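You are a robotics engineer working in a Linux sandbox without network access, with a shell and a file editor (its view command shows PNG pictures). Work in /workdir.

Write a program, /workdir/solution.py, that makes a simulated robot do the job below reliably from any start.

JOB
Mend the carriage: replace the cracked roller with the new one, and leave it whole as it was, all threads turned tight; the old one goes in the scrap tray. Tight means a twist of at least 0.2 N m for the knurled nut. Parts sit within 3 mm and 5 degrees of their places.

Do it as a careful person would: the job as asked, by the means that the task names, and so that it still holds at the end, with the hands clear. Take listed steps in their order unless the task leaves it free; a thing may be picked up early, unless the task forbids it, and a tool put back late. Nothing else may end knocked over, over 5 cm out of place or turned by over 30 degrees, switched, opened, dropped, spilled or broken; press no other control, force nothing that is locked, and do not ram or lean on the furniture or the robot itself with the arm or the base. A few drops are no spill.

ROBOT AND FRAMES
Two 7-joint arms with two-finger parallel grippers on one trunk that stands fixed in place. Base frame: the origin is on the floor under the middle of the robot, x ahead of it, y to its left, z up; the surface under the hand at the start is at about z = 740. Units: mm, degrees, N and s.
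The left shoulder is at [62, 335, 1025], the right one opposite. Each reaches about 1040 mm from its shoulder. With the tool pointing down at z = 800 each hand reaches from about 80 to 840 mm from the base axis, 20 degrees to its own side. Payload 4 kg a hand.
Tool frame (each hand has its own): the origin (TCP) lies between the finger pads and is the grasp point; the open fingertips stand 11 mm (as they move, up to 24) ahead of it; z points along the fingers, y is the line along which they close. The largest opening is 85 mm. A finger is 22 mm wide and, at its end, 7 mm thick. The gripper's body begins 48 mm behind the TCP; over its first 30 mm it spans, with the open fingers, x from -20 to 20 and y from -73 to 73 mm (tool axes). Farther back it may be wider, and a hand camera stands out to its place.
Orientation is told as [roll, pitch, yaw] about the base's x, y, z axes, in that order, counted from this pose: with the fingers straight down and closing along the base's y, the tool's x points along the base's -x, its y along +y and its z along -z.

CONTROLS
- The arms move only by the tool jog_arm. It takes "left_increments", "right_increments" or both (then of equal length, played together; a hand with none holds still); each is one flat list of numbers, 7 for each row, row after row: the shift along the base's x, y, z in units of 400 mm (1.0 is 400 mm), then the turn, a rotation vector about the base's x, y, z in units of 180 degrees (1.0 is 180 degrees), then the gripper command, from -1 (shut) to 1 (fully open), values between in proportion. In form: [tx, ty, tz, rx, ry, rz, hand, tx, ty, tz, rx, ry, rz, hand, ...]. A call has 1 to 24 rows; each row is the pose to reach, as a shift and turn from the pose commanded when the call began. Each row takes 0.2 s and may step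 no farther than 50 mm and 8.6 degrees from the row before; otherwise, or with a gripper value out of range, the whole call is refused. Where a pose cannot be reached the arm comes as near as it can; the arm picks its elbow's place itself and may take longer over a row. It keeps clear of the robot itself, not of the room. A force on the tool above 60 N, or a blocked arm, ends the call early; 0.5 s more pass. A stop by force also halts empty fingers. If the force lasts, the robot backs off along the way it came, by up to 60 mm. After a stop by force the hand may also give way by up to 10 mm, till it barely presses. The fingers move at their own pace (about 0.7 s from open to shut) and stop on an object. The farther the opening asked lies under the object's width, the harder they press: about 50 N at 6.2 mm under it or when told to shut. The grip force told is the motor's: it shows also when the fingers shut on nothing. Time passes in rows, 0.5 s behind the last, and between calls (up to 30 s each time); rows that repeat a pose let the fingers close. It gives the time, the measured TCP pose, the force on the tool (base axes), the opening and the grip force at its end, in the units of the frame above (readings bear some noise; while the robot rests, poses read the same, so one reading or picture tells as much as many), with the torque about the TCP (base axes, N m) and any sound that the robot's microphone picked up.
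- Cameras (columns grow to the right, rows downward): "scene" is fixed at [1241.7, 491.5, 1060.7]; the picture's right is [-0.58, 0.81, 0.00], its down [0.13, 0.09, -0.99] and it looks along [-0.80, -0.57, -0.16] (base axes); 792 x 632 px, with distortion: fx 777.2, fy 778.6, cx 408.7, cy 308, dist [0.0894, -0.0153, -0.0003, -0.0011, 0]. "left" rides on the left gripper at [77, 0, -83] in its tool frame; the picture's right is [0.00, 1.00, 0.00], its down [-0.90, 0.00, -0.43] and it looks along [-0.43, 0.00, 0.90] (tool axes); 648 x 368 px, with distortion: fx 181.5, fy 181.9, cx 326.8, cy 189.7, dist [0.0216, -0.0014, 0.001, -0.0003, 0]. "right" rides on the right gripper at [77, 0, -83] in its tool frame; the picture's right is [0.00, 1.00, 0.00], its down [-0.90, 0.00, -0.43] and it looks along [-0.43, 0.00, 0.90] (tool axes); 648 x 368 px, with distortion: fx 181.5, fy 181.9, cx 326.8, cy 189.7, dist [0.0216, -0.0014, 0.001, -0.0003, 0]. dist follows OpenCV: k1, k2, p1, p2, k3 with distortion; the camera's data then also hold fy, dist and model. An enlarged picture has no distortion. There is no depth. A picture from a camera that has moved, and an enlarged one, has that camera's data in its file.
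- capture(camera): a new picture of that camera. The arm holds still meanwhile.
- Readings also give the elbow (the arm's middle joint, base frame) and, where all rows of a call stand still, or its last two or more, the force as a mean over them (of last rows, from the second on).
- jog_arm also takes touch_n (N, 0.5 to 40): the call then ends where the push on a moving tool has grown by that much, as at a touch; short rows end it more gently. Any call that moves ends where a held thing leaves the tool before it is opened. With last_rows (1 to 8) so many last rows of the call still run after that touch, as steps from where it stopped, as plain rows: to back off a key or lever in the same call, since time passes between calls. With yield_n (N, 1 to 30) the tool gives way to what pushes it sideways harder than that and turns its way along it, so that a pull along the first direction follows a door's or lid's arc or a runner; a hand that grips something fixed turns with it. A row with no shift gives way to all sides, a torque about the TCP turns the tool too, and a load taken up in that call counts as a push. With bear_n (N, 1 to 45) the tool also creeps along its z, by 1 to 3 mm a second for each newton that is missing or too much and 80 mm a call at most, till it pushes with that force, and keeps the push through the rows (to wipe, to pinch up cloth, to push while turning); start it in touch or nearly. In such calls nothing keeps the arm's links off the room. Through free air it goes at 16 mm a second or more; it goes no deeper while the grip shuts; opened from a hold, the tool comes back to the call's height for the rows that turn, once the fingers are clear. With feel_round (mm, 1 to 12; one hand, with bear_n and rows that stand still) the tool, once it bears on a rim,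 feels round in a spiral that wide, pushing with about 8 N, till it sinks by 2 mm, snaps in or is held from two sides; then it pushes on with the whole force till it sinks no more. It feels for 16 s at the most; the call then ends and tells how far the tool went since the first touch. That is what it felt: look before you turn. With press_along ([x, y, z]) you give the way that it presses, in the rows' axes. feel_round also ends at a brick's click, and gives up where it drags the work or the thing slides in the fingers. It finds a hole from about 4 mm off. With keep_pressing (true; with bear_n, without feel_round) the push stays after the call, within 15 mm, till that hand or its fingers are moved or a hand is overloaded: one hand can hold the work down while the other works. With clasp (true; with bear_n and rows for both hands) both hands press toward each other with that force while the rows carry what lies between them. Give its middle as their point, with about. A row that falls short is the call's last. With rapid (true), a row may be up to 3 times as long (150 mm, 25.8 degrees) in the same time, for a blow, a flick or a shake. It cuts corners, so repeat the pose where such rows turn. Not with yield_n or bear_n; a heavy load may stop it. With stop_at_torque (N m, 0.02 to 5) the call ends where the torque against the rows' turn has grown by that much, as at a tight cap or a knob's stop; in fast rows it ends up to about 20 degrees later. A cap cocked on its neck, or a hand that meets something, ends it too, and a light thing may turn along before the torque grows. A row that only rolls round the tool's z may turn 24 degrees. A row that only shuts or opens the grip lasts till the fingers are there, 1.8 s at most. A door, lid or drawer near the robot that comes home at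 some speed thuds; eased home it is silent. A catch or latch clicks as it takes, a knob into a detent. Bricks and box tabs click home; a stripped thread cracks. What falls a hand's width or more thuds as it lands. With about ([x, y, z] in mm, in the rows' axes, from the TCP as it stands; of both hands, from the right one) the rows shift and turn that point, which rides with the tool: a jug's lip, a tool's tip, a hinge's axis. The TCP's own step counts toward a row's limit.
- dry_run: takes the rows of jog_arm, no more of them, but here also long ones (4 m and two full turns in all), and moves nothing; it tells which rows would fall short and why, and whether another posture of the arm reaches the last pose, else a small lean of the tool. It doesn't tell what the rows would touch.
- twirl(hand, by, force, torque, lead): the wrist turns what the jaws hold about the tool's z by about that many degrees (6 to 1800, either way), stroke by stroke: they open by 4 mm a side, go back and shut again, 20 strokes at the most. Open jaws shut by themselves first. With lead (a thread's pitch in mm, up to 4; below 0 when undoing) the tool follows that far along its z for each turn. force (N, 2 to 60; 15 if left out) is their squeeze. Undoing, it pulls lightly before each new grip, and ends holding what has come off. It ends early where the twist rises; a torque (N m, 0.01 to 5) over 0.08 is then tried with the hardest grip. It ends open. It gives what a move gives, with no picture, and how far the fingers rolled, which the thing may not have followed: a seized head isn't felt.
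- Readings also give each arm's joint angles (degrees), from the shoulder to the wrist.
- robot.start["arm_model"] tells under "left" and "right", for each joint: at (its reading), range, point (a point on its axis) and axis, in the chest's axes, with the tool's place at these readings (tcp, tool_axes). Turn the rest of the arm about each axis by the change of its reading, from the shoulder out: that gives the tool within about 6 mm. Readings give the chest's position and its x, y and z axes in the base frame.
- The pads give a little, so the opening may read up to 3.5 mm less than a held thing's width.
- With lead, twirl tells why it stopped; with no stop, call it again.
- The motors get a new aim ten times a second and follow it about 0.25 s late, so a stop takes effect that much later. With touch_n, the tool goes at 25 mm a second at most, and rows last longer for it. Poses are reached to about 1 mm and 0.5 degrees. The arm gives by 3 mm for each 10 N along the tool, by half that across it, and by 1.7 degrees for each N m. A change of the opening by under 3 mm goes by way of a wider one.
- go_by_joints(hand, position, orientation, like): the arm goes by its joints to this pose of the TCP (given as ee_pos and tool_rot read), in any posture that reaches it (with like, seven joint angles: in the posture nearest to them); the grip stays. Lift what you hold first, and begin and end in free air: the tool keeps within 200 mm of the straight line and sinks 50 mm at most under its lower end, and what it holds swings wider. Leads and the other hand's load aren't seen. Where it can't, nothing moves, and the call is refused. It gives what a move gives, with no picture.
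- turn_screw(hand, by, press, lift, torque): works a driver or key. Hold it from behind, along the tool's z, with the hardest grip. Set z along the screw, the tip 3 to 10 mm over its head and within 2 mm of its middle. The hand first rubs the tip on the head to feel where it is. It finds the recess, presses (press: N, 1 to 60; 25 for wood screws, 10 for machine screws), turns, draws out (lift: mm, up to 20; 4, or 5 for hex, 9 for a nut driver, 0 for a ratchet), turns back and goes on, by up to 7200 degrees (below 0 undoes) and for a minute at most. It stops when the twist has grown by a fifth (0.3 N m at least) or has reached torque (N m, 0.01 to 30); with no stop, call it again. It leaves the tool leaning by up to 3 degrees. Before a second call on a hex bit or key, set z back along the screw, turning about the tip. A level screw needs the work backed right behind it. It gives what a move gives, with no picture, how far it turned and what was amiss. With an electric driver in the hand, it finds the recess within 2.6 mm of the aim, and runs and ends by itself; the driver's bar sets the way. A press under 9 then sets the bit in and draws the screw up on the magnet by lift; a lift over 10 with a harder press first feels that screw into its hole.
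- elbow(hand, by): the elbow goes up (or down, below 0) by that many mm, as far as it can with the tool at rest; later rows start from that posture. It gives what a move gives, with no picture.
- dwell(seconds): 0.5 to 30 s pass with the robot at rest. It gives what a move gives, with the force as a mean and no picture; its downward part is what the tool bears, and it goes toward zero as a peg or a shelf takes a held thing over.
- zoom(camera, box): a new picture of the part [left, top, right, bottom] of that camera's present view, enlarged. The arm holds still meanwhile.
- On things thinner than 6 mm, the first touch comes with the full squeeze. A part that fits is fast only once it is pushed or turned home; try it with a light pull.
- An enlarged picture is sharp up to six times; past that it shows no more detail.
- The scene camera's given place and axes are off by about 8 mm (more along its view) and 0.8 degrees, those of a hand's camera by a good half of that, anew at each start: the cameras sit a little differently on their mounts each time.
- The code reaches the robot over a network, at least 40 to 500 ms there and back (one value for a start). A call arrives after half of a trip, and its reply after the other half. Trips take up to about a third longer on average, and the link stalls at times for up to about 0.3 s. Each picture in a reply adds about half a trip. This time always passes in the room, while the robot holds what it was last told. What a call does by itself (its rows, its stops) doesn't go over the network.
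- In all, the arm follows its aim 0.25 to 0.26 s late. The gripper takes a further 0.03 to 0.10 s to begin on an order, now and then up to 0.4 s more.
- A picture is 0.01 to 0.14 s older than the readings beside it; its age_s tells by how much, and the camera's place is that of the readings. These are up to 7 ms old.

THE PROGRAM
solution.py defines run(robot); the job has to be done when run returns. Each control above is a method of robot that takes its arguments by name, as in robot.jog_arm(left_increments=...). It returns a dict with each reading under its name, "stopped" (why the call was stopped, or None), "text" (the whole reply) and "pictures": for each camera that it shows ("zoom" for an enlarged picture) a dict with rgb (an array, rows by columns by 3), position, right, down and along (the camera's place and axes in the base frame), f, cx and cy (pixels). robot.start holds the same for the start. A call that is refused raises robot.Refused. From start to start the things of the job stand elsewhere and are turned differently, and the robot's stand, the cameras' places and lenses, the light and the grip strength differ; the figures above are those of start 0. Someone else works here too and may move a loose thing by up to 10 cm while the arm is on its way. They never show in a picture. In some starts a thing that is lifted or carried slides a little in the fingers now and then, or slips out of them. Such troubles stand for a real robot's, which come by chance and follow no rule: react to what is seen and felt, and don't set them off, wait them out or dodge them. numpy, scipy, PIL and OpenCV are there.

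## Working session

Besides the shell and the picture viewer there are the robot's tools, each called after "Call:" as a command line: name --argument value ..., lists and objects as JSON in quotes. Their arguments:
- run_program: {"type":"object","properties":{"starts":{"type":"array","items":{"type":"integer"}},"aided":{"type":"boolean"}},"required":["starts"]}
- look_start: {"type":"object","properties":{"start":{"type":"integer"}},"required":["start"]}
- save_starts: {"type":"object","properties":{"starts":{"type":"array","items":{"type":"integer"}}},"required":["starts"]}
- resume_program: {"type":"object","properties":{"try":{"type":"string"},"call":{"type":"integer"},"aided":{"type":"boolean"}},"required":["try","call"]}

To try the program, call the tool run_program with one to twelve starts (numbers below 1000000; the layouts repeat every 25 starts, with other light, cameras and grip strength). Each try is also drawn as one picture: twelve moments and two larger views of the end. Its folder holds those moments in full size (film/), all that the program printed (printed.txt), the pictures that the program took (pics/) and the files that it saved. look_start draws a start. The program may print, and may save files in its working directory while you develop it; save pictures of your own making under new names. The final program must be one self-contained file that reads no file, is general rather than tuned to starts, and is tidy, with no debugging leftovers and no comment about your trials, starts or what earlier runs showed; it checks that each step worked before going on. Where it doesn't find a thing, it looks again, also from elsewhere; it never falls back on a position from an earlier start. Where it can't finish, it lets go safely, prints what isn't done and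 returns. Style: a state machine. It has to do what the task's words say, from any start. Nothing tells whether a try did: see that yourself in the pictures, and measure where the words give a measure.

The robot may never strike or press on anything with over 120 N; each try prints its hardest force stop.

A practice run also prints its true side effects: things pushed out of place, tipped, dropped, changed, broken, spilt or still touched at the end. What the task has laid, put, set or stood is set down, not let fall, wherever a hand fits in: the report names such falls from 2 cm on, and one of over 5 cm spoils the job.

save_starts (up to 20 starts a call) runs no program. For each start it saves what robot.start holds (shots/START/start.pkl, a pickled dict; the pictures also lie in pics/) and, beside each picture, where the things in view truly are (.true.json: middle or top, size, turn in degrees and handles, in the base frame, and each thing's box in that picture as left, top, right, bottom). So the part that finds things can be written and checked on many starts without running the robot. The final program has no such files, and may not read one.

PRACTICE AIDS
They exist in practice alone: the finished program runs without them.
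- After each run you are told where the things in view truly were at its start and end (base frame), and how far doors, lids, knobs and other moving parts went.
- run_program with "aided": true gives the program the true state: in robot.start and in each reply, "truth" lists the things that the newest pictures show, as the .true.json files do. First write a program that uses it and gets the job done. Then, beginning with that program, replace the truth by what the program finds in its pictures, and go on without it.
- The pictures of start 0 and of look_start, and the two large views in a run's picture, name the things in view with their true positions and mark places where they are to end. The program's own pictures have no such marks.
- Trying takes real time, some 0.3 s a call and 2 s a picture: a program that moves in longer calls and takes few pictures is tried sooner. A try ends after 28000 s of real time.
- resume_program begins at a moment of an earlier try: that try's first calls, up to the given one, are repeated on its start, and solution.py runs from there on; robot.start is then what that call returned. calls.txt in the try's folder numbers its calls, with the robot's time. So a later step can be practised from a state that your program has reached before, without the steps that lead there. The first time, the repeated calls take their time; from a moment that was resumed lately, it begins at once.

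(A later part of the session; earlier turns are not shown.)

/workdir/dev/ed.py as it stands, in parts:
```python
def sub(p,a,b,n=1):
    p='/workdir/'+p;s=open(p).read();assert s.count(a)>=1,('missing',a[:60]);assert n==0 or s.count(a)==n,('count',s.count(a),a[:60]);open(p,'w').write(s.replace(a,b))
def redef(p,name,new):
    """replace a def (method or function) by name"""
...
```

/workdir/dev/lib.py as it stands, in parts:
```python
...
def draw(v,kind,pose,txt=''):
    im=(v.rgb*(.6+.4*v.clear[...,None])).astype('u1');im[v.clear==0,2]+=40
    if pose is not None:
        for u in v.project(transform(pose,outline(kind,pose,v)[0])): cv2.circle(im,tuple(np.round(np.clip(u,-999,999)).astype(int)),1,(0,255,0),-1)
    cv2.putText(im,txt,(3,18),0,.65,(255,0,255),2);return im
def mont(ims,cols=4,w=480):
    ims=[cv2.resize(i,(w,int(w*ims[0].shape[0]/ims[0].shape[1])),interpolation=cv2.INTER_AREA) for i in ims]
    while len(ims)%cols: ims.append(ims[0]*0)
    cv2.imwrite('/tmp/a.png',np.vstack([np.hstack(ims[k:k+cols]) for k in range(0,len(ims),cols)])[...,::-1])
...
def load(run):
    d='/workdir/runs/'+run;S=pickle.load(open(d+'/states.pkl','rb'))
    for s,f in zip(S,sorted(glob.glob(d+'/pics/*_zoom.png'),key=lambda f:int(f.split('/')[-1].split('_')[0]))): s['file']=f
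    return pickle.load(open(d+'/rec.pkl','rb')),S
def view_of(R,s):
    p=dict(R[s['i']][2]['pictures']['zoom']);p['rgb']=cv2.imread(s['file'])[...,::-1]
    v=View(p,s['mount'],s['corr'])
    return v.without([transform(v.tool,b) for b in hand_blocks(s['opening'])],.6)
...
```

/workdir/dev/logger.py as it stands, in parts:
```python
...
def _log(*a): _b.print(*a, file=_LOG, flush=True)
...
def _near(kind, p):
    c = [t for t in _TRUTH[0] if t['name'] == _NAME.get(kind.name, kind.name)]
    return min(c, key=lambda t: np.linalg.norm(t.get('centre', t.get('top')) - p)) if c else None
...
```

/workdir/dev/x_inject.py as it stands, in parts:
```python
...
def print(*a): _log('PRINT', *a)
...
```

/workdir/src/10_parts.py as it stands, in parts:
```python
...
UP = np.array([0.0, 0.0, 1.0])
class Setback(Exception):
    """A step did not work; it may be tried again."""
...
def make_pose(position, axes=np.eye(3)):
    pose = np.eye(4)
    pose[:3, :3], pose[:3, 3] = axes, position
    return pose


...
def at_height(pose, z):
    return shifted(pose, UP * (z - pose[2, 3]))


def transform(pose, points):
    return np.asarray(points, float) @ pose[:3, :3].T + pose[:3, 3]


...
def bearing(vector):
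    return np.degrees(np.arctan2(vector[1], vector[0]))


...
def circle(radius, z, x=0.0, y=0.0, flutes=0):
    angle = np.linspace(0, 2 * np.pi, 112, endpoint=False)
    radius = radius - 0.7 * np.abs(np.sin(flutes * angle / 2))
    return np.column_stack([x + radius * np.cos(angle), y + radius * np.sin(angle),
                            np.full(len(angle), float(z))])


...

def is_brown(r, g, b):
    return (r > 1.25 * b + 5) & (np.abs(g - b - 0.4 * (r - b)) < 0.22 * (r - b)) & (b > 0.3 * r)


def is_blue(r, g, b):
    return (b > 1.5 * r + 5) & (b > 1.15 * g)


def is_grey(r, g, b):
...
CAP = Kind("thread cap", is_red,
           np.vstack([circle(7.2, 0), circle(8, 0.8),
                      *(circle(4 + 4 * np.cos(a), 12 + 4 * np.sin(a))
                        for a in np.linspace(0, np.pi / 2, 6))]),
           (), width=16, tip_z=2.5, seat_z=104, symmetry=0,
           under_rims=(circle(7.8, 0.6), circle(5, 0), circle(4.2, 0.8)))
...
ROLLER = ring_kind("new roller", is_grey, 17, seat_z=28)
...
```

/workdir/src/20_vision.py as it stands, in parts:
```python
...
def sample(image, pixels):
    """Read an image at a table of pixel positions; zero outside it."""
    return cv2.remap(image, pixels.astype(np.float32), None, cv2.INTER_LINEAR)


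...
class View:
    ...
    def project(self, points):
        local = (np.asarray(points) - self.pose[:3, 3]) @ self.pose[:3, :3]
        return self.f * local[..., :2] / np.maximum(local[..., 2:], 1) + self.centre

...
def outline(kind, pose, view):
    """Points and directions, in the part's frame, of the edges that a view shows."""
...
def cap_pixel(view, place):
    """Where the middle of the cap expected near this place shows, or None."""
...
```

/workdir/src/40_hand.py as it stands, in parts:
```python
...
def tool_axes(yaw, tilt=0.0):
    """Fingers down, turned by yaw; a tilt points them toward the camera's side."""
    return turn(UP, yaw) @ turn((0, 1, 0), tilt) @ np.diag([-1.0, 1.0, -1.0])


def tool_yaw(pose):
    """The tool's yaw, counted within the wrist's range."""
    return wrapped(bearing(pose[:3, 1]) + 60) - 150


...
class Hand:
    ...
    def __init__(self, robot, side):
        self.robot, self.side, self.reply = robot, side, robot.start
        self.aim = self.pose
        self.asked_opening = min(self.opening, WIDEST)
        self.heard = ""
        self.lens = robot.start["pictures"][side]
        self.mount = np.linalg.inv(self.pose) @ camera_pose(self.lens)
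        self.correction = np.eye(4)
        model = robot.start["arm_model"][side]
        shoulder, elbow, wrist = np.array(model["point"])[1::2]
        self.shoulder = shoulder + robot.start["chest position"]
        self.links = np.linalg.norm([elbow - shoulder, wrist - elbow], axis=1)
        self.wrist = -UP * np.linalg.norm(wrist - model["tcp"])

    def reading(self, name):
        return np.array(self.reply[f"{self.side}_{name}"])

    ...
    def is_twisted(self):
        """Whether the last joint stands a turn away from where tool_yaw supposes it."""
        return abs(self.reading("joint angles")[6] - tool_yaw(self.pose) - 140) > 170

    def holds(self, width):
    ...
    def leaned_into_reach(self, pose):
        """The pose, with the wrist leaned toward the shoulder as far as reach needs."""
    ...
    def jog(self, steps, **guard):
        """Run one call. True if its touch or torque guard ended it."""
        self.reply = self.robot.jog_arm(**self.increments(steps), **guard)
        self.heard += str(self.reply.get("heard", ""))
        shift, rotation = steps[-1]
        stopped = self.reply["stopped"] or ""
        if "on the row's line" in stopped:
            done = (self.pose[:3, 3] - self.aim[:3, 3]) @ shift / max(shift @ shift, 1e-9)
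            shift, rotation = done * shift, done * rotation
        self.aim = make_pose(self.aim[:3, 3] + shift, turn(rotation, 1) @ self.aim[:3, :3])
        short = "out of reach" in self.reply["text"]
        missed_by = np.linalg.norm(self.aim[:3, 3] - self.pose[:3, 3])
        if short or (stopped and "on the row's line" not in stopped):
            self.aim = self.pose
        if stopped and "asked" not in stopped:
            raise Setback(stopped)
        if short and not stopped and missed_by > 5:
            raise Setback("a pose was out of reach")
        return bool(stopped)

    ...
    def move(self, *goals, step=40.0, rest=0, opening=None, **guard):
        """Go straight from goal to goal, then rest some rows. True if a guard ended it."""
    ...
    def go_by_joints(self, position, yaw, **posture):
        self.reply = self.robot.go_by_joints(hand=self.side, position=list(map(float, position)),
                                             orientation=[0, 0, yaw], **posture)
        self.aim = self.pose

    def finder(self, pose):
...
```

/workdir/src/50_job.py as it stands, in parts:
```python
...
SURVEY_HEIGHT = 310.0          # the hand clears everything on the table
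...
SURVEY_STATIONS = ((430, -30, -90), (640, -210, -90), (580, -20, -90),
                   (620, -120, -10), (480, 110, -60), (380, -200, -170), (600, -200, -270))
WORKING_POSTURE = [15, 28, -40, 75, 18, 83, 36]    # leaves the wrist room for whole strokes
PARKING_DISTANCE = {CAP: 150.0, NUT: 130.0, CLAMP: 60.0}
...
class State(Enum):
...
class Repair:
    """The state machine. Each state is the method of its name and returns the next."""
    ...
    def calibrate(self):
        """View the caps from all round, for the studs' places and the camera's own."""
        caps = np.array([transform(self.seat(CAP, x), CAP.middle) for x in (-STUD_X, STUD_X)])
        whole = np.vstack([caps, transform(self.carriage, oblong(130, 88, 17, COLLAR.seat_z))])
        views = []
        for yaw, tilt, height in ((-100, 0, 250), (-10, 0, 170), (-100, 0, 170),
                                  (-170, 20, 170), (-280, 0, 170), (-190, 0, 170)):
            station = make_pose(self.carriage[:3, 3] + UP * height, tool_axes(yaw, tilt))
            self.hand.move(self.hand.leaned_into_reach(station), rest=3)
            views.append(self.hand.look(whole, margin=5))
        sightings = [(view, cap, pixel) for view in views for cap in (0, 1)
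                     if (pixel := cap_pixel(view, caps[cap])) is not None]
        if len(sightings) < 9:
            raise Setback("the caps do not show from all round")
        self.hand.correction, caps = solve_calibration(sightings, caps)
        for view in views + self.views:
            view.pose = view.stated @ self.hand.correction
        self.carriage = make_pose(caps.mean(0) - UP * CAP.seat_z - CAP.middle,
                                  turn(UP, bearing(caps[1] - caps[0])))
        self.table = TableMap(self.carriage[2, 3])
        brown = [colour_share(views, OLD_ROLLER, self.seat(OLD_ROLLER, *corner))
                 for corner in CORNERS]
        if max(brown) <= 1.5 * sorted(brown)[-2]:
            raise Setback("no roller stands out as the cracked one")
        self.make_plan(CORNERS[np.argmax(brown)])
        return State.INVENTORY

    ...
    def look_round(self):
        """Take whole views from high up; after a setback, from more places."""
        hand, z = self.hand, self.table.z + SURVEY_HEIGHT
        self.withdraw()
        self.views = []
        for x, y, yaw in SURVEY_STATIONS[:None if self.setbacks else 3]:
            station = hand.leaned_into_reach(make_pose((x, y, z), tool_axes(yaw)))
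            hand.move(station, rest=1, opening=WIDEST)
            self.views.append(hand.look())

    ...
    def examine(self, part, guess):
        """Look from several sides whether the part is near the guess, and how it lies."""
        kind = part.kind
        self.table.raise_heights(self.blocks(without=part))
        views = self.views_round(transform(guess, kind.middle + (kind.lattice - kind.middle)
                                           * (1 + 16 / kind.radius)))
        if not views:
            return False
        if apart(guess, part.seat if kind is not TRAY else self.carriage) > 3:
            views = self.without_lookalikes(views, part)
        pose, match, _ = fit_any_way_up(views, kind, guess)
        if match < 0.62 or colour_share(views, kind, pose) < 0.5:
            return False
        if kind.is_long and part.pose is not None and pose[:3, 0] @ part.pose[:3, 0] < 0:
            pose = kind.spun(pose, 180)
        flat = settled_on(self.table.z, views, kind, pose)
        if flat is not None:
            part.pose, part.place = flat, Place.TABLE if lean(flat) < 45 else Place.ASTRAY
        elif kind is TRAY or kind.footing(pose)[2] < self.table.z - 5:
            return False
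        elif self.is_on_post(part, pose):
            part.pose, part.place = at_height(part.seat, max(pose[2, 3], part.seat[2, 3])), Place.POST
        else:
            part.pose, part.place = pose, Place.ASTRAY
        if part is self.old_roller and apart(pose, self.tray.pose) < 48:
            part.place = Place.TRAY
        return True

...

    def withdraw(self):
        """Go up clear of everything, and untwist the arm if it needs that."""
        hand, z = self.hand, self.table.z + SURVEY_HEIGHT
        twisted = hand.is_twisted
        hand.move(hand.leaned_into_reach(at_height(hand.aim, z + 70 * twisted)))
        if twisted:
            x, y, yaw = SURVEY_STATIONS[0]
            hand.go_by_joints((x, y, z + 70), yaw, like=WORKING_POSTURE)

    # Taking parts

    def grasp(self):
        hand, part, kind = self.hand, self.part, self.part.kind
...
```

View /tmp/a.png

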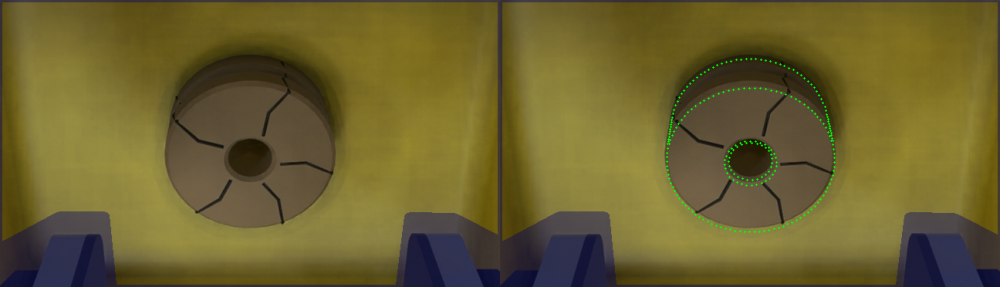

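```bash
cd /workdir && cat > dev/margins.py <<'EOF'
import re,glob,sys,numpy as np,collections
D=collections.defaultdict(list)
for f in [f for a in sys.argv[1:] for f in glob.glob(f'/workdir/runs/{a}_*/log.txt')]:
    st=''
    for l in open(f):
        if l.startswith('STATE'): st=l.split()[1]
        m=re.match(r'\s+(FIT|ANY)\d* ([a-z ]+) \[.*q (\S+) col (\S+) err \[(.*?)\]',l)
        if m:
            e=np.array(m[5].split(),float);ok=np.linalg.norm(e[:2])<3
            if ok: D[m[2],m[1],st if m[1]=='FIT' else ''].append((float(m[3]),float(m[4]),f.split('/')[-2]))
for k,v in sorted(D.items()):
    q=sorted(v);c=sorted(v,key=lambda e:e[1])
    print(k,len(v),'q',[e[0] for e in q[:3]],q[0][2][-7:],'col',[e[1] for e in c[:3]],c[0][2][-7:])
EOF
python3 dev/margins.py 012 013 017
python3 - <<'EOF'
exec(open('/workdir/dev/lib.py').read())
for run in [f'013_start{n}' for n in range(12)]+[f'017_start{n}' for n in range(50,62) if n not in(56,59)]:
    R,S=load(run);out=[]
    for name,k in (('cracked roller',-2),('new roller',-1)):
      for s in [s for s in S if s['by']=='confirm' and s['kind']==name and s['held'] is None][-1:]:
        v=view_of(R,s);p=s['parts'][k][2]
        c=np.median(sample(v.rgb,v.project(transform(p,circle(11,14)))[None])[0],axis=0);r,g,b=c
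        out+=[c.astype(int),'hue %.2f b/r %.2f'%((g-b)/(r-b+.01),b/r)]
        if k==-2:
            c=np.median(sample(v.rgb,v.project(transform(p,circle(33,0)))[None])[0],axis=0);r,g,b=c;out+=['tray hue %.2f b/r %.2f'%((g-b)/(r-b+.01),b/r)]
    print(run,*out)
EOF
```

```text
('belt clamp', 'ANY', '') 17 q [0.82, 0.87, 0.95] _start8 col [0.8, 0.82, 0.85] _start8
('belt clamp', 'FIT', 'check_seat') 20 q [0.81, 0.82, 0.83] start58 col [0.73, 0.73, 0.74] _start6
('belt clamp', 'FIT', 'grasp') 78 q [0.65, 0.68, 0.7] start50 col [0.42, 0.56, 0.56] start57
('belt clamp', 'FIT', 'offer') 20 q [0.69, 0.71, 0.72] start50 col [0.75, 0.77, 0.77] _start6
('belt clamp', 'FIT', 'park') 21 q [0.9, 0.91, 0.94] start58 col [0.7, 0.91, 0.91] start57
('brass collar', 'ANY', '') 31 q [0.73, 0.73, 0.75] _start9 col [0.6, 0.63, 0.63] start10
('brass collar', 'FIT', 'check_seat') 21 q [0.64, 0.72, 0.78] start11 col [0.52, 0.62, 0.71] start11
('brass collar', 'FIT', 'grasp') 79 q [0.47, 0.49, 0.52] _start0 col [0.42, 0.49, 0.74] _start0
('brass collar', 'FIT', 'offer') 21 q [0.75, 0.87, 0.87] start57 col [0.93, 0.93, 0.94] _start2
('brass collar', 'FIT', 'park') 18 q [0.94, 0.95, 0.96] _start4 col [0.82, 0.84, 0.87] start61
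('cover', 'ANY', '') 18 q [0.87, 0.88, 0.89] _start6 col [1.0, 1.0, 1.0] start10
('cover', 'FIT', 'check_seat') 21 q [0.74, 0.76, 0.84] _start4 col [0.99, 0.99, 0.99] _start6
('cover', 'FIT', 'grasp') 82 q [0.54, 0.6, 0.62] _start4 col [0.98, 0.99, 0.99] start57
('cover', 'FIT', 'offer') 21 q [0.64, 0.69, 0.76] _start9 col [0.99, 0.99, 0.99] _start9
('cover', 'FIT', 'park') 23 q [0.82, 0.85, 0.85] _start4 col [1.0, 1.0, 1.0] _start6
('cracked roller', 'ANY', '') 35 q [0.64, 0.65, 0.67] _start6 col [0.53, 0.53, 0.76] start50
('cracked roller', 'FIT', 'grasp') 38 q [0.39, 0.39, 0.49] _start1 col [0.2, 0.31, 0.33] start50
('cracked roller', 'FIT', 'scrap') 17 q [0.77, 0.78, 0.81] _start4 col [0.47, 0.76, 0.85] start50
('knurled nut', 'ANY', '') 49 q [0.53, 0.53, 0.54] _start5 col [0.5, 0.51, 0.52] _start5
('knurled nut', 'FIT', 'check_seat') 37 q [0.91, 0.91, 0.92] _start2 col [0.69, 0.69, 0.69] _start7
('knurled nut', 'FIT', 'grasp') 98 q [0.78, 0.81, 0.84] _start4 col [0.74, 0.81, 0.81] start11
('knurled nut', 'FIT', 'offer') 37 q [0.85, 0.86, 0.86] _start4 col [0.91, 0.92, 0.92] _start2
('knurled nut', 'FIT', 'park') 38 q [0.9, 0.93, 0.93] start50 col [0.93, 0.94, 0.94] _start1
('knurled nut', 'FIT', 'unscrew') 118 q [0.68, 0.8, 0.83] _start4 col [0.72, 0.73, 0.73] start10
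('new roller', 'ANY', '') 42 q [0.76, 0.78, 0.8] start11 col [1.0, 1.0, 1.0] _start6
('new roller', 'FIT', 'check_seat') 23 q [0.59, 0.63, 0.66] start52 col [0.99, 0.99, 1.0] _start6
('new roller', 'FIT', 'grasp') 81 q [0.62, 0.63, 0.64] start10 col [1.0, 1.0, 1.0] _start6
('new roller', 'FIT', 'offer') 23 q [0.44, 0.56, 0.63] start61 col [1.0, 1.0, 1.0] _start6
('scrap tray', 'ANY', '') 28 q [0.89, 0.91, 0.92] start59 col [0.93, 0.93, 0.93] start11
('scrap tray', 'FIT', 'scrap') 23 q [0.84, 0.85, 0.85] _start4 col [0.92, 0.92, 0.93] start11
('thread cap', 'ANY', '') 33 q [0.65, 0.66, 0.66] start11 col [0.61, 0.61, 0.61] start11
('thread cap', 'FIT', 'calibrate') 85 q [0.74, 0.74, 0.74] _start6 col [0.52, 0.53, 0.54] _start4
('thread cap', 'FIT', 'check_seat') 39 q [0.87, 0.97, 0.99] start58 col [0.97, 0.97, 0.97] start10
('thread cap', 'FIT', 'grasp') 160 q [0.5, 0.51, 0.52] _start9 col [0.64, 0.65, 0.67] start11
('thread cap', 'FIT', 'offer') 36 q [0.54, 0.57, 0.58] start51 col [0.94, 0.94, 0.94] _start6
('thread cap', 'FIT', 'park') 43 q [0.99, 1.0, 1.0] _start9 col [0.93, 0.93, 0.93] start10
013_start0 [112  89  62] hue 0.54 b/r 0.55 tray hue -2.41 b/r 1.02 [201 205 190] hue 1.43 b/r 0.95
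013_start1 [205 218 213] hue -0.69 b/r 1.04
013_start2 [75 61 44] hue 0.56 b/r 0.59 tray hue 0.81 b/r 0.31 [138 147 141] hue -2.41 b/r 1.02
013_start3
013_start4 [81 62 41] hue 0.52 b/r 0.51 tray hue 0.72 b/r 0.22 [135 133 118] hue 0.88 b/r 0.88
013_start5 [113  86  59] hue 0.50 b/r 0.52 tray hue 1.10 b/r 0.93 [162 159 145] hue 0.82 b/r 0.90
013_start6 [205 193 173] hue 0.63 b/r 0.85
013_start7 [76 56 38] hue 0.49 b/r 0.50 tray hue 0.71 b/r 0.24 [176 171 157] hue 0.73 b/r 0.89
013_start8 [87 66 44] hue 0.51 b/r 0.51 tray hue 0.72 b/r 0.20 [195 192 177] hue 0.83 b/r 0.91
013_start9 [90 70 48] hue 0.52 b/r 0.53 tray hue 0.73 b/r 0.22 [176 176 162] hue 1.00 b/r 0.92
013_start10 [173 186 182] hue -0.44 b/r 1.05
013_start11 [177 189 182] hue -1.40 b/r 1.03
017_start50 [96 82 58] hue 0.62 b/r 0.61 tray hue 0.88 b/r 0.36 [180 195 187] hue -1.07 b/r 1.04
017_start51 [73 57 39] hue 0.53 b/r 0.53 tray hue 0.75 b/r 0.28 [152 154 143] hue 1.23 b/r 0.94
017_start52 [95 74 50] hue 0.53 b/r 0.52 tray hue 0.75 b/r 0.26 [179 178 165] hue 0.93 b/r 0.92
017_start53 [86 66 46] hue 0.50 b/r 0.53 tray hue 0.73 b/r 0.28 [153 154 146] hue 1.14 b/r 0.95
017_start54 [112  88  64] hue 0.51 b/r 0.57 tray hue 0.76 b/r 0.31 [215 219 211] hue 2.00 b/r 0.98
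017_start55 [109  82  56] hue 0.50 b/r 0.51 tray hue 0.72 b/r 0.23 [201 196 178] hue 0.77 b/r 0.88
017_start57 [104  74  48] hue 0.46 b/r 0.46 tray hue 0.78 b/r 0.86 [167 155 135] hue 0.62 b/r 0.81
017_start58 [116  86  58] hue 0.49 b/r 0.50 tray hue 1.08 b/r 0.92 [190 182 164] hue 0.70 b/r 0.86
017_start60 [89 66 43] hue 0.50 b/r 0.48 tray hue 0.71 b/r 0.23 [160 154 138] hue 0.74 b/r 0.87
017_start61 [115  89  60] hue 0.53 b/r 0.52 tray hue 0.76 b/r 0.25 [188 190 171] hue 1.12 b/r 0.91
```

```bash
cd /workdir && cat > /tmp/e.py <<'EOF'
exec(open('dev/ed.py').read())
redef('src/10_parts.py','is_brown','''
def is_brown(r, g, b):
    return (r > 1.35 * b + 3) & (b > 0.36 * r) & (np.abs(g - b - 0.53 * (r - b)) < 0.25 * (r - b))
''')
redef('src/10_parts.py','is_blue','''
def is_blue(r, g, b):
    return (b > 1.3 * r + 4) & (b > 1.08 * g)
''')
sub('src/50_job.py','kind, pose) < 0.5','kind, pose) < 0.4',3)
sub('src/50_job.py','''        for yaw, tilt, height in ((-100, 0, 250), (-10, 0, 170), (-100, 0, 170),
                                  (-170, 20, 170), (-280, 0, 170), (-190, 0, 170)):
            station = make_pose(self.carriage[:3, 3] + UP * height, tool_axes(yaw, tilt))
''','''        for offset, yaw, tilt in CALIBRATION_STATIONS:
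            station = make_pose(self.carriage[:3, 3] + offset, tool_axes(yaw, tilt))
''')
sub('src/50_job.py','''WORKING_POSTURE =''','''CALIBRATION_STATIONS = (       # offset from the carriage, yaw, tilt
    ((0, 0, 250), -100, 0), ((-160, 0, 190), -90, 0), ((-20, 140, 190), -10, 0),
    ((0, 0, 170), -10, 0), ((0, 0, 170), -100, 0), ((90, 0, 170), -90, 0),
    ((0, 0, 170), -170, 20), ((0, 0, 170), -280, 0), ((0, 0, 170), -190, 0))
WORKING_POSTURE =''')
sub('src/50_job.py','if len(sightings) < 9:','if len(sightings) < 1.5 * len(views):')
sub('src/40_hand.py','''        """Whether the last joint stands a turn away from where tool_yaw supposes it."""
        return abs(self.reading("joint angles")[6] - tool_yaw(self.pose) - 140) > 170
''','''        """Whether the arm is in a posture from which its joints would run into their ends."""
        angles = self.reading("joint angles")
        return (self.fell_short or max(abs(angles[::2][:3]) - (100, 130, 130)) > 0
                or abs(angles[6] - tool_yaw(self.pose) - 140) > 170)
''')
sub('src/40_hand.py','''        self.heard = ""
''','''        self.heard = ""
        self.fell_short = False
''')
sub('src/40_hand.py','''            raise Setback("a pose was out of reach")''','''            self.fell_short = True
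            raise Setback("a pose was out of reach")''')
sub('src/40_hand.py','''orientation=[0, 0, yaw], **posture)
        self.aim = self.pose
''','''orientation=[0, 0, yaw], **posture)
        self.aim, self.fell_short = self.pose, False
''')
redef('src/50_job.py','withdraw','''
    def withdraw(self):
        """Go up clear of everything, and untwist the arm if it needs that."""
        hand, z = self.hand, self.table.z + SURVEY_HEIGHT
        if not hand.is_twisted:
            hand.move(hand.leaned_into_reach(at_height(hand.aim, z)))
            return
        with suppress(Setback):
            hand.move(hand.leaned_into_reach(at_height(hand.aim, z + 70)))
        x, y, yaw = SURVEY_STATIONS[0]
        hand.go_by_joints((x, y, z + 70), yaw, like=WORKING_POSTURE)
''')
EOF
python3 /tmp/e.py; cat > dev/x_begin.py <<'EOF'


class _Begin(Repair):
    def choose(self):
        r = self.parts[-1]; m = transform(r.pose, ROLLER.middle); t = _near(ROLLER, m)
        print('yaw %.2f' % bearing(self.carriage[:3, 0]), 'roller err', m - t['centre'], self.hand.reading('joint angles'))
        return State.END
    def may_try_again(self):
        return Repair.may_try_again(self) and sum(self.setbacks.values()) < 3
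_ls = least_squares
def least_squares(*a, **k):
    f = _ls(*a, **k); _log('CAL', f.x, 'n', len(f.fun) - 7, 'p80 %.2f max %.2f' % (np.percentile(abs(f.fun[7:]), 80), abs(f.fun[7:]).max())); return f
_CLS[0] = _Begin
EOF
sh dev/build.sh dev/x_begin.py
```

```text
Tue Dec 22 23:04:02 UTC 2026
```

Call:
run_program --starts '[56,59,81,107,132,84,79]' --aided true

```text
start 56: the program ran to its end; ended at 105 s after 55 calls; force stops 0; side effects: none; picture: runs/020_start56/film.png
truly, at the start (base frame, mm): roller middle [787.0, 0.0, 747.0], turned -80.0 degrees; brass collar middle [718.0, -130.0, 789.0], turned -180.0 degrees; roller middle [622.0, -130.0, 775.0], turned -180.0 degrees; brass collar middle [622.0, -130.0, 789.0], turned -180.0 degrees; roller middle [718.0, -184.0, 775.0], turned -180.0 degrees; brass collar middle [718.0, -184.0, 789.0], turned -180.0 degrees; roller middle [622.0, -184.0, 775.0], turned -180.0 degrees; brass collar middle [622.0, -184.0, 789.0], turned -180.0 degrees; carriage cover middle [670.0, -157.0, 804.0], turned -180.0 degrees; belt clamp middle [670.0, -157.0, 817.0], turned -180.0 degrees; knurled nut middle [697.0, -157.0, 830.0], turned -180.0 degrees; thread cap middle [697.0, -157.0, 852.0], turned -180.0 degrees; knurled nut middle [643.0, -157.0, 830.0], turned -180.0 degrees; thread cap middle [643.0, -157.0, 852.0], turned -180.0 degrees; cracked roller middle [718.0, -130.0, 775.0], turned -180.0 degrees; scrap tray top [377.0, -158.0, 744.0], turned 170.0 degrees
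truly, at the end (base frame, mm): roller middle [787.0, 0.0, 747.0], turned -80.0 degrees; brass collar middle [718.0, -130.0, 789.0], turned -180.0 degrees; roller middle [622.0, -130.0, 775.0], turned -180.0 degrees; brass collar middle [622.0, -130.0, 789.0], turned -180.0 degrees; roller middle [718.0, -184.0, 775.0], turned -180.0 degrees; brass collar middle [718.0, -184.0, 789.0], turned -180.0 degrees; roller middle [622.0, -184.0, 775.0], turned -180.0 degrees; carriage cover middle [670.0, -157.0, 804.0], turned -180.0 degrees; belt clamp middle [670.0, -157.0, 817.0], turned -180.0 degrees; knurled nut middle [697.0, -157.0, 830.0], turned -180.0 degrees; thread cap middle [697.0, -157.0, 852.0], turned -180.0 degrees; knurled nut middle [643.0, -157.0, 830.0], turned -180.0 degrees; thread cap middle [643.0, -157.0, 852.0], turned -180.0 degrees; cracked roller middle [718.0, -130.0, 775.0], turned -180.0 degrees; scrap tray top [377.0, -158.0, 744.0], turned 170.0 degrees; tennis ball middle [880.0, -245.0, 777.0], turned 178.0 degrees
yaw 0.00 roller err [ 0.3  0.  -0.4] [  25.1   66.4   24.9   19.3  -23.8   86.1 -137.1]

start 59: the program ran to its end; ended at 92 s after 53 calls; force stops 0; side effects: none; picture: runs/020_start59/film.png
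truly, at the start (base frame, mm): roller middle [906.0, 62.0, 747.0], turned 30.0 degrees; brass collar middle [718.0, -80.0, 789.0], turned -180.0 degrees; roller middle [622.0, -80.0, 775.0], turned -180.0 degrees; brass collar middle [622.0, -80.0, 789.0], turned -180.0 degrees; roller middle [718.0, -134.0, 775.0], turned -180.0 degrees; brass collar middle [718.0, -134.0, 789.0], turned -180.0 degrees; roller middle [622.0, -134.0, 775.0], turned -180.0 degrees; brass collar middle [622.0, -134.0, 789.0], turned -180.0 degrees; carriage cover middle [670.0, -107.0, 804.0], turned -180.0 degrees; belt clamp middle [670.0, -107.0, 817.0], turned -180.0 degrees; knurled nut middle [697.0, -107.0, 830.0], turned -180.0 degrees; thread cap middle [697.0, -107.0, 852.0], turned -180.0 degrees; knurled nut middle [643.0, -107.0, 830.0], turned -180.0 degrees; thread cap middle [643.0, -107.0, 852.0], turned -180.0 degrees; cracked roller middle [718.0, -80.0, 775.0], turned -180.0 degrees; scrap tray top [421.0, -155.0, 744.0], turned 172.0 degrees
truly, at the end (base frame, mm): roller middle [906.0, 62.0, 747.0], turned 30.0 degrees; brass collar middle [718.0, -80.0, 789.0], turned -180.0 degrees; roller middle [622.0, -80.0, 775.0], turned -180.0 degrees; brass collar middle [622.0, -80.0, 789.0], turned -180.0 degrees; roller middle [718.0, -134.0, 775.0], turned -180.0 degrees; brass collar middle [718.0, -134.0, 789.0], turned -180.0 degrees; roller middle [622.0, -134.0, 775.0], turned -180.0 degrees; carriage cover middle [670.0, -107.0, 804.0], turned -180.0 degrees; belt clamp middle [670.0, -107.0, 817.0], turned -180.0 degrees; knurled nut middle [697.0, -107.0, 830.0], turned -180.0 degrees; thread cap middle [697.0, -107.0, 852.0], turned -180.0 degrees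; knurled nut middle [643.0, -107.0, 830.0], turned -180.0 degrees; thread cap middle [643.0, -107.0, 852.0], turned -180.0 degrees; cracked roller middle [718.0, -80.0, 775.0], turned -180.0 degrees; scrap tray top [421.0, -155.0, 744.0], turned 172.0 degrees; scrap tray middle [421.0, -155.0, 755.0], turned 172.0 degrees
yaw -0.01 roller err [-0.8 -0.4 -0.4] [ 28.1  24.3 -16.7  76.2   6.6  80.5  45.4]

start 81: the program ran to its end; ended at 101 s after 55 calls; force stops 0; side effects: none; picture: runs/020_start81/film.png
truly, at the start (base frame, mm): roller middle [787.0, 0.0, 747.0], turned -80.0 degrees; brass collar middle [718.0, -130.0, 789.0], turned -180.0 degrees; roller middle [622.0, -130.0, 775.0], turned -180.0 degrees; brass collar middle [622.0, -130.0, 789.0], turned -180.0 degrees; roller middle [718.0, -184.0, 775.0], turned -180.0 degrees; brass collar middle [718.0, -184.0, 789.0], turned -180.0 degrees; roller middle [622.0, -184.0, 775.0], turned -180.0 degrees; brass collar middle [622.0, -184.0, 789.0], turned -180.0 degrees; carriage cover middle [670.0, -157.0, 804.0], turned -180.0 degrees; belt clamp middle [670.0, -157.0, 817.0], turned -180.0 degrees; knurled nut middle [697.0, -157.0, 830.0], turned -180.0 degrees; thread cap middle [697.0, -157.0, 852.0], turned -180.0 degrees; knurled nut middle [643.0, -157.0, 830.0], turned -180.0 degrees; thread cap middle [643.0, -157.0, 852.0], turned -180.0 degrees; cracked roller middle [718.0, -130.0, 775.0], turned -180.0 degrees; scrap tray top [377.0, -158.0, 744.0], turned 170.0 degrees
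truly, at the end (base frame, mm): roller middle [787.0, 0.0, 747.0], turned -80.0 degrees; brass collar middle [718.0, -130.0, 789.0], turned -180.0 degrees; roller middle [622.0, -130.0, 775.0], turned -180.0 degrees; brass collar middle [622.0, -130.0, 789.0], turned -180.0 degrees; roller middle [718.0, -184.0, 775.0], turned -180.0 degrees; brass collar middle [718.0, -184.0, 789.0], turned -180.0 degrees; roller middle [622.0, -184.0, 775.0], turned -180.0 degrees; carriage cover middle [670.0, -157.0, 804.0], turned -180.0 degrees; belt clamp middle [670.0, -157.0, 817.0], turned -180.0 degrees; knurled nut middle [697.0, -157.0, 830.0], turned -180.0 degrees; thread cap middle [697.0, -157.0, 852.0], turned -180.0 degrees; knurled nut middle [643.0, -157.0, 830.0], turned -180.0 degrees; thread cap middle [643.0, -157.0, 852.0], turned -180.0 degrees; cracked roller middle [718.0, -130.0, 775.0], turned -180.0 degrees; scrap tray top [377.0, -158.0, 744.0], turned 170.0 degrees; tennis ball middle [880.0, -245.0, 777.0], turned 178.0 degrees
yaw -0.15 roller err [ 0.3 -0.2 -0.4] [  26.2   64.6   25.    23.9  -23.4   83.2 -136.2]

start 107: the program ran to its end; ended at 206 s after 99 calls; force stops 0; side effects: none; picture: runs/020_start107/film.png
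truly, at the start (base frame, mm): roller middle [486.0, 18.0, 747.0], turned 72.0 degrees; brass collar middle [668.0, -130.0, 789.0], turned 180.0 degrees; roller middle [572.0, -130.0, 775.0], turned -180.0 degrees; brass collar middle [572.0, -130.0, 789.0], turned 180.0 degrees; roller middle [668.0, -184.0, 775.0], turned -180.0 degrees; brass collar middle [668.0, -184.0, 789.0], turned 180.0 degrees; roller middle [572.0, -184.0, 775.0], turned -180.0 degrees; brass collar middle [572.0, -184.0, 789.0], turned 180.0 degrees; carriage cover middle [620.0, -157.0, 804.0], turned -180.0 degrees; belt clamp middle [620.0, -157.0, 817.0], turned -180.0 degrees; knurled nut middle [647.0, -157.0, 830.0], turned -180.0 degrees; thread cap middle [647.0, -157.0, 852.0], turned -180.0 degrees; knurled nut middle [593.0, -157.0, 830.0], turned 180.0 degrees; thread cap middle [593.0, -157.0, 852.0], turned -180.0 degrees; cracked roller middle [668.0, -130.0, 775.0], turned -180.0 degrees; scrap tray top [306.0, -176.0, 744.0], turned 145.0 degrees
truly, at the end (base frame, mm): roller middle [486.0, 18.0, 747.0], turned 72.0 degrees; brass collar middle [668.0, -130.0, 789.0], turned 180.0 degrees; roller middle [572.0, -130.0, 775.0], turned -180.0 degrees; brass collar middle [572.0, -130.0, 789.0], turned 180.0 degrees; roller middle [668.0, -184.0, 775.0], turned -180.0 degrees; brass collar middle [668.0, -184.0, 789.0], turned 180.0 degrees; roller middle [572.0, -184.0, 775.0], turned -180.0 degrees; brass collar middle [572.0, -184.0, 789.0], turned 180.0 degrees; carriage cover middle [620.0, -157.0, 804.0], turned -180.0 degrees; belt clamp middle [620.0, -157.0, 817.0], turned -180.0 degrees; knurled nut middle [647.0, -157.0, 830.0], turned -180.0 degrees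; thread cap middle [647.0, -157.0, 852.0], turned -180.0 degrees; knurled nut middle [593.0, -157.0, 830.0], turned 180.0 degrees; thread cap middle [593.0, -157.0, 852.0], turned -180.0 degrees; cracked roller middle [668.0, -130.0, 775.0], turned -180.0 degrees; scrap tray top [306.0, -176.0, 744.0], turned 145.0 degrees
calibrate: the caps do not show from all round
calibrate: the caps do not show from all round
calibrate: the caps do not show from all round
Not done: the carriage was not made out, and nothing was touched.

start 132: the program ran to its end; ended at 186 s after 99 calls; force stops 0; side effects: none; picture: runs/020_start132/film.png
truly, at the start (base frame, mm): roller middle [486.0, 18.0, 747.0], turned 72.0 degrees; brass collar middle [668.0, -130.0, 789.0], turned -180.0 degrees; roller middle [572.0, -130.0, 775.0], turned -180.0 degrees; brass collar middle [572.0, -130.0, 789.0], turned -180.0 degrees; roller middle [668.0, -184.0, 775.0], turned -180.0 degrees; brass collar middle [668.0, -184.0, 789.0], turned -180.0 degrees; roller middle [572.0, -184.0, 775.0], turned -180.0 degrees; brass collar middle [572.0, -184.0, 789.0], turned -180.0 degrees; carriage cover middle [620.0, -157.0, 804.0], turned -180.0 degrees; belt clamp middle [620.0, -157.0, 817.0], turned -180.0 degrees; knurled nut middle [647.0, -157.0, 830.0], turned -180.0 degrees; thread cap middle [647.0, -157.0, 852.0], turned -180.0 degrees; knurled nut middle [593.0, -157.0, 830.0], turned -180.0 degrees; thread cap middle [593.0, -157.0, 852.0], turned -180.0 degrees; cracked roller middle [668.0, -130.0, 775.0], turned -180.0 degrees; scrap tray top [306.0, -176.0, 744.0], turned 145.0 degrees
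truly, at the end (base frame, mm): roller middle [486.0, 18.0, 747.0], turned 72.0 degrees; brass collar middle [668.0, -130.0, 789.0], turned -180.0 degrees; roller middle [572.0, -130.0, 775.0], turned -180.0 degrees; brass collar middle [572.0, -130.0, 789.0], turned -180.0 degrees; roller middle [668.0, -184.0, 775.0], turned -180.0 degrees; brass collar middle [668.0, -184.0, 789.0], turned -180.0 degrees; roller middle [572.0, -184.0, 775.0], turned -180.0 degrees; brass collar middle [572.0, -184.0, 789.0], turned -180.0 degrees; carriage cover middle [620.0, -157.0, 804.0], turned -180.0 degrees; belt clamp middle [620.0, -157.0, 817.0], turned -180.0 degrees; knurled nut middle [647.0, -157.0, 830.0], turned -180.0 degrees; thread cap middle [647.0, -157.0, 852.0], turned -180.0 degrees; knurled nut middle [593.0, -157.0, 830.0], turned -180.0 degrees; thread cap middle [593.0, -157.0, 852.0], turned -180.0 degrees; cracked roller middle [668.0, -130.0, 775.0], turned -180.0 degrees; scrap tray top [306.0, -176.0, 744.0], turned 145.0 degrees
calibrate: the caps do not show from all round
calibrate: the caps do not show from all round
calibrate: the caps do not show from all round
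Not done: the carriage was not made out, and nothing was touched.

start 84: the program ran to its end; ended at 183 s after 99 calls; force stops 0; side effects: none; picture: runs/020_start84/film.png
truly, at the start (base frame, mm): roller middle [906.0, 62.0, 747.0], turned 30.0 degrees; brass collar middle [718.0, -80.0, 789.0], turned 180.0 degrees; roller middle [622.0, -80.0, 775.0], turned -180.0 degrees; brass collar middle [622.0, -80.0, 789.0], turned 180.0 degrees; roller middle [718.0, -134.0, 775.0], turned -180.0 degrees; brass collar middle [718.0, -134.0, 789.0], turned 180.0 degrees; roller middle [622.0, -134.0, 775.0], turned -180.0 degrees; brass collar middle [622.0, -134.0, 789.0], turned 180.0 degrees; carriage cover middle [670.0, -107.0, 804.0], turned -180.0 degrees; belt clamp middle [670.0, -107.0, 817.0], turned -180.0 degrees; knurled nut middle [697.0, -107.0, 830.0], turned -180.0 degrees; thread cap middle [697.0, -107.0, 852.0], turned -180.0 degrees; knurled nut middle [643.0, -107.0, 830.0], turned 180.0 degrees; thread cap middle [643.0, -107.0, 852.0], turned -180.0 degrees; cracked roller middle [718.0, -80.0, 775.0], turned -180.0 degrees; scrap tray top [421.0, -155.0, 744.0], turned 172.0 degrees
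truly, at the end (base frame, mm): roller middle [906.0, 62.0, 747.0], turned 30.0 degrees; brass collar middle [718.0, -80.0, 789.0], turned 180.0 degrees; roller middle [622.0, -80.0, 775.0], turned -180.0 degrees; brass collar middle [622.0, -80.0, 789.0], turned 180.0 degrees; roller middle [718.0, -134.0, 775.0], turned -180.0 degrees; brass collar middle [718.0, -134.0, 789.0], turned 180.0 degrees; roller middle [622.0, -134.0, 775.0], turned -180.0 degrees; brass collar middle [622.0, -134.0, 789.0], turned 180.0 degrees; carriage cover middle [670.0, -107.0, 804.0], turned -180.0 degrees; belt clamp middle [670.0, -107.0, 817.0], turned -180.0 degrees; knurled nut middle [697.0, -107.0, 830.0], turned -180.0 degrees; thread cap middle [697.0, -107.0, 852.0], turned -180.0 degrees; knurled nut middle [643.0, -107.0, 830.0], turned 180.0 degrees; thread cap middle [643.0, -107.0, 852.0], turned -180.0 degrees; cracked roller middle [718.0, -80.0, 775.0], turned -180.0 degrees; scrap tray top [421.0, -155.0, 744.0], turned 172.0 degrees
calibrate: the caps do not show from all round
calibrate: the caps do not show from all round
calibrate: the caps do not show from all round
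Not done: the carriage was not made out, and nothing was touched.

start 79: the program ran to its end; ended at 104 s after 53 calls; force stops 0; side effects: none; picture: runs/020_start79/film.png
truly, at the start (base frame, mm): roller middle [697.0, -228.0, 747.0], turned -79.0 degrees; brass collar middle [668.0, -80.0, 789.0], turned -180.0 degrees; roller middle [572.0, -80.0, 775.0], turned -180.0 degrees; brass collar middle [572.0, -80.0, 789.0], turned -180.0 degrees; roller middle [668.0, -134.0, 775.0], turned -180.0 degrees; brass collar middle [668.0, -134.0, 789.0], turned -180.0 degrees; roller middle [572.0, -134.0, 775.0], turned -180.0 degrees; brass collar middle [572.0, -134.0, 789.0], turned -180.0 degrees; carriage cover middle [620.0, -107.0, 804.0], turned -180.0 degrees; belt clamp middle [620.0, -107.0, 817.0], turned -180.0 degrees; knurled nut middle [647.0, -107.0, 830.0], turned -180.0 degrees; thread cap middle [647.0, -107.0, 852.0], turned -180.0 degrees; knurled nut middle [593.0, -107.0, 830.0], turned -180.0 degrees; thread cap middle [593.0, -107.0, 852.0], turned -180.0 degrees; cracked roller middle [668.0, -80.0, 775.0], turned -180.0 degrees; scrap tray top [447.0, -190.0, 744.0], turned -154.0 degrees
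truly, at the end (base frame, mm): roller middle [697.0, -228.0, 747.0], turned -79.0 degrees; brass collar middle [668.0, -80.0, 789.0], turned -180.0 degrees; roller middle [572.0, -80.0, 775.0], turned -180.0 degrees; brass collar middle [572.0, -80.0, 789.0], turned -180.0 degrees; roller middle [668.0, -134.0, 775.0], turned -180.0 degrees; brass collar middle [668.0, -134.0, 789.0], turned -180.0 degrees; roller middle [572.0, -134.0, 775.0], turned -180.0 degrees; brass collar middle [572.0, -134.0, 789.0], turned -180.0 degrees; carriage cover middle [620.0, -107.0, 804.0], turned -180.0 degrees; belt clamp middle [620.0, -107.0, 817.0], turned -180.0 degrees; knurled nut middle [647.0, -107.0, 830.0], turned -180.0 degrees; thread cap middle [647.0, -107.0, 852.0], turned -180.0 degrees; knurled nut middle [593.0, -107.0, 830.0], turned -180.0 degrees; thread cap middle [593.0, -107.0, 852.0], turned -180.0 degrees; cracked roller middle [668.0, -80.0, 775.0], turned -180.0 degrees; scrap tray top [447.0, -190.0, 744.0], turned -154.0 degrees
yaw -0.03 roller err [-0.1  0.7 -0.4] [  18.7   48.4   31.2   60.9  -23.6   76.1 -110.7]
```

```bash
cd /workdir && cat > dev/t3.py <<'EOF'
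exec(open('/workdir/dev/lib.py').read())
_f=fit_pose;L=[]
def fit_pose(*a,**k): f=_f(*a,**k);L.append(f);return f
ims=[]
for run in sys.argv[1:]:
    R,S=load(run);C=[s for s in S if s['by']=='calibrate'][:9];out=[]
    for s in C:
        v=view_of(R,s);caps=[transform(s['carriage'],(x,0,112)) for x in (-27,27)];im=None
        for c in caps:
            L.clear();p=cap_pixel(v,c);out.append('%.2f'%L[0].match if L else 'none')
            if L: v.rgb0=getattr(v,'rgb0',v.rgb.copy())
            if L:
                for u in v.project(transform(L[0].pose,outline(CAP,L[0].pose,v)[0])): cv2.circle(v.rgb0,tuple(np.round(u).astype(int)),1,(0,255,0),-1)
        out.append('|');v.rgb=getattr(v,'rgb0',v.rgb);ims.append(draw(v,CAP,None))
    print(run,*out)
mont(ims[:9],3,600)
EOF
python3 dev/t3.py 020_start107 020_start132 020_start84 020_start56 020_start59 020_start79 020_start81
```

```text
020_start107 1.00 1.00 | 0.76 0.59 | 0.74 0.45 | 1.00 0.68 | 0.48 1.00 | 0.40 0.87 | 1.02 1.00 | 1.01 0.52 | none 0.99 |
020_start132 1.00 1.00 | 0.83 none | 0.85 none | 1.00 none | 1.00 1.00 | 0.41 0.98 | 1.00 1.00 | 0.97 none | none 1.00 |
020_start84 1.00 1.00 | 0.88 0.69 | 1.00 0.55 | 1.00 0.74 | 1.00 1.00 | 0.47 1.01 | none 1.00 | 0.99 0.60 | none 1.00 |
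020_start56 1.00 1.00 | 1.00 0.43 | 0.99 none | 1.00 1.01 | 1.01 1.00 | 1.01 1.01 | 1.01 1.00 | 0.99 1.01 | 0.81 1.00 |
020_start59 1.00 1.00 | 0.98 none | 0.98 1.01 | 1.00 1.00 | 1.01 1.00 | 0.57 1.01 | 1.00 1.00 | 0.99 1.00 | none 1.00 |
020_start79 1.00 1.00 | 0.78 none | 0.91 1.01 | 1.00 1.01 | 1.01 1.00 | 0.42 1.00 | 1.01 1.00 | 0.99 1.00 | none 1.00 |
020_start81 1.00 1.00 | 1.00 0.40 | 1.00 none | 1.00 0.85 | 1.00 1.00 | 0.90 1.00 | 1.00 1.00 | 0.99 1.01 | none 1.00 |
```

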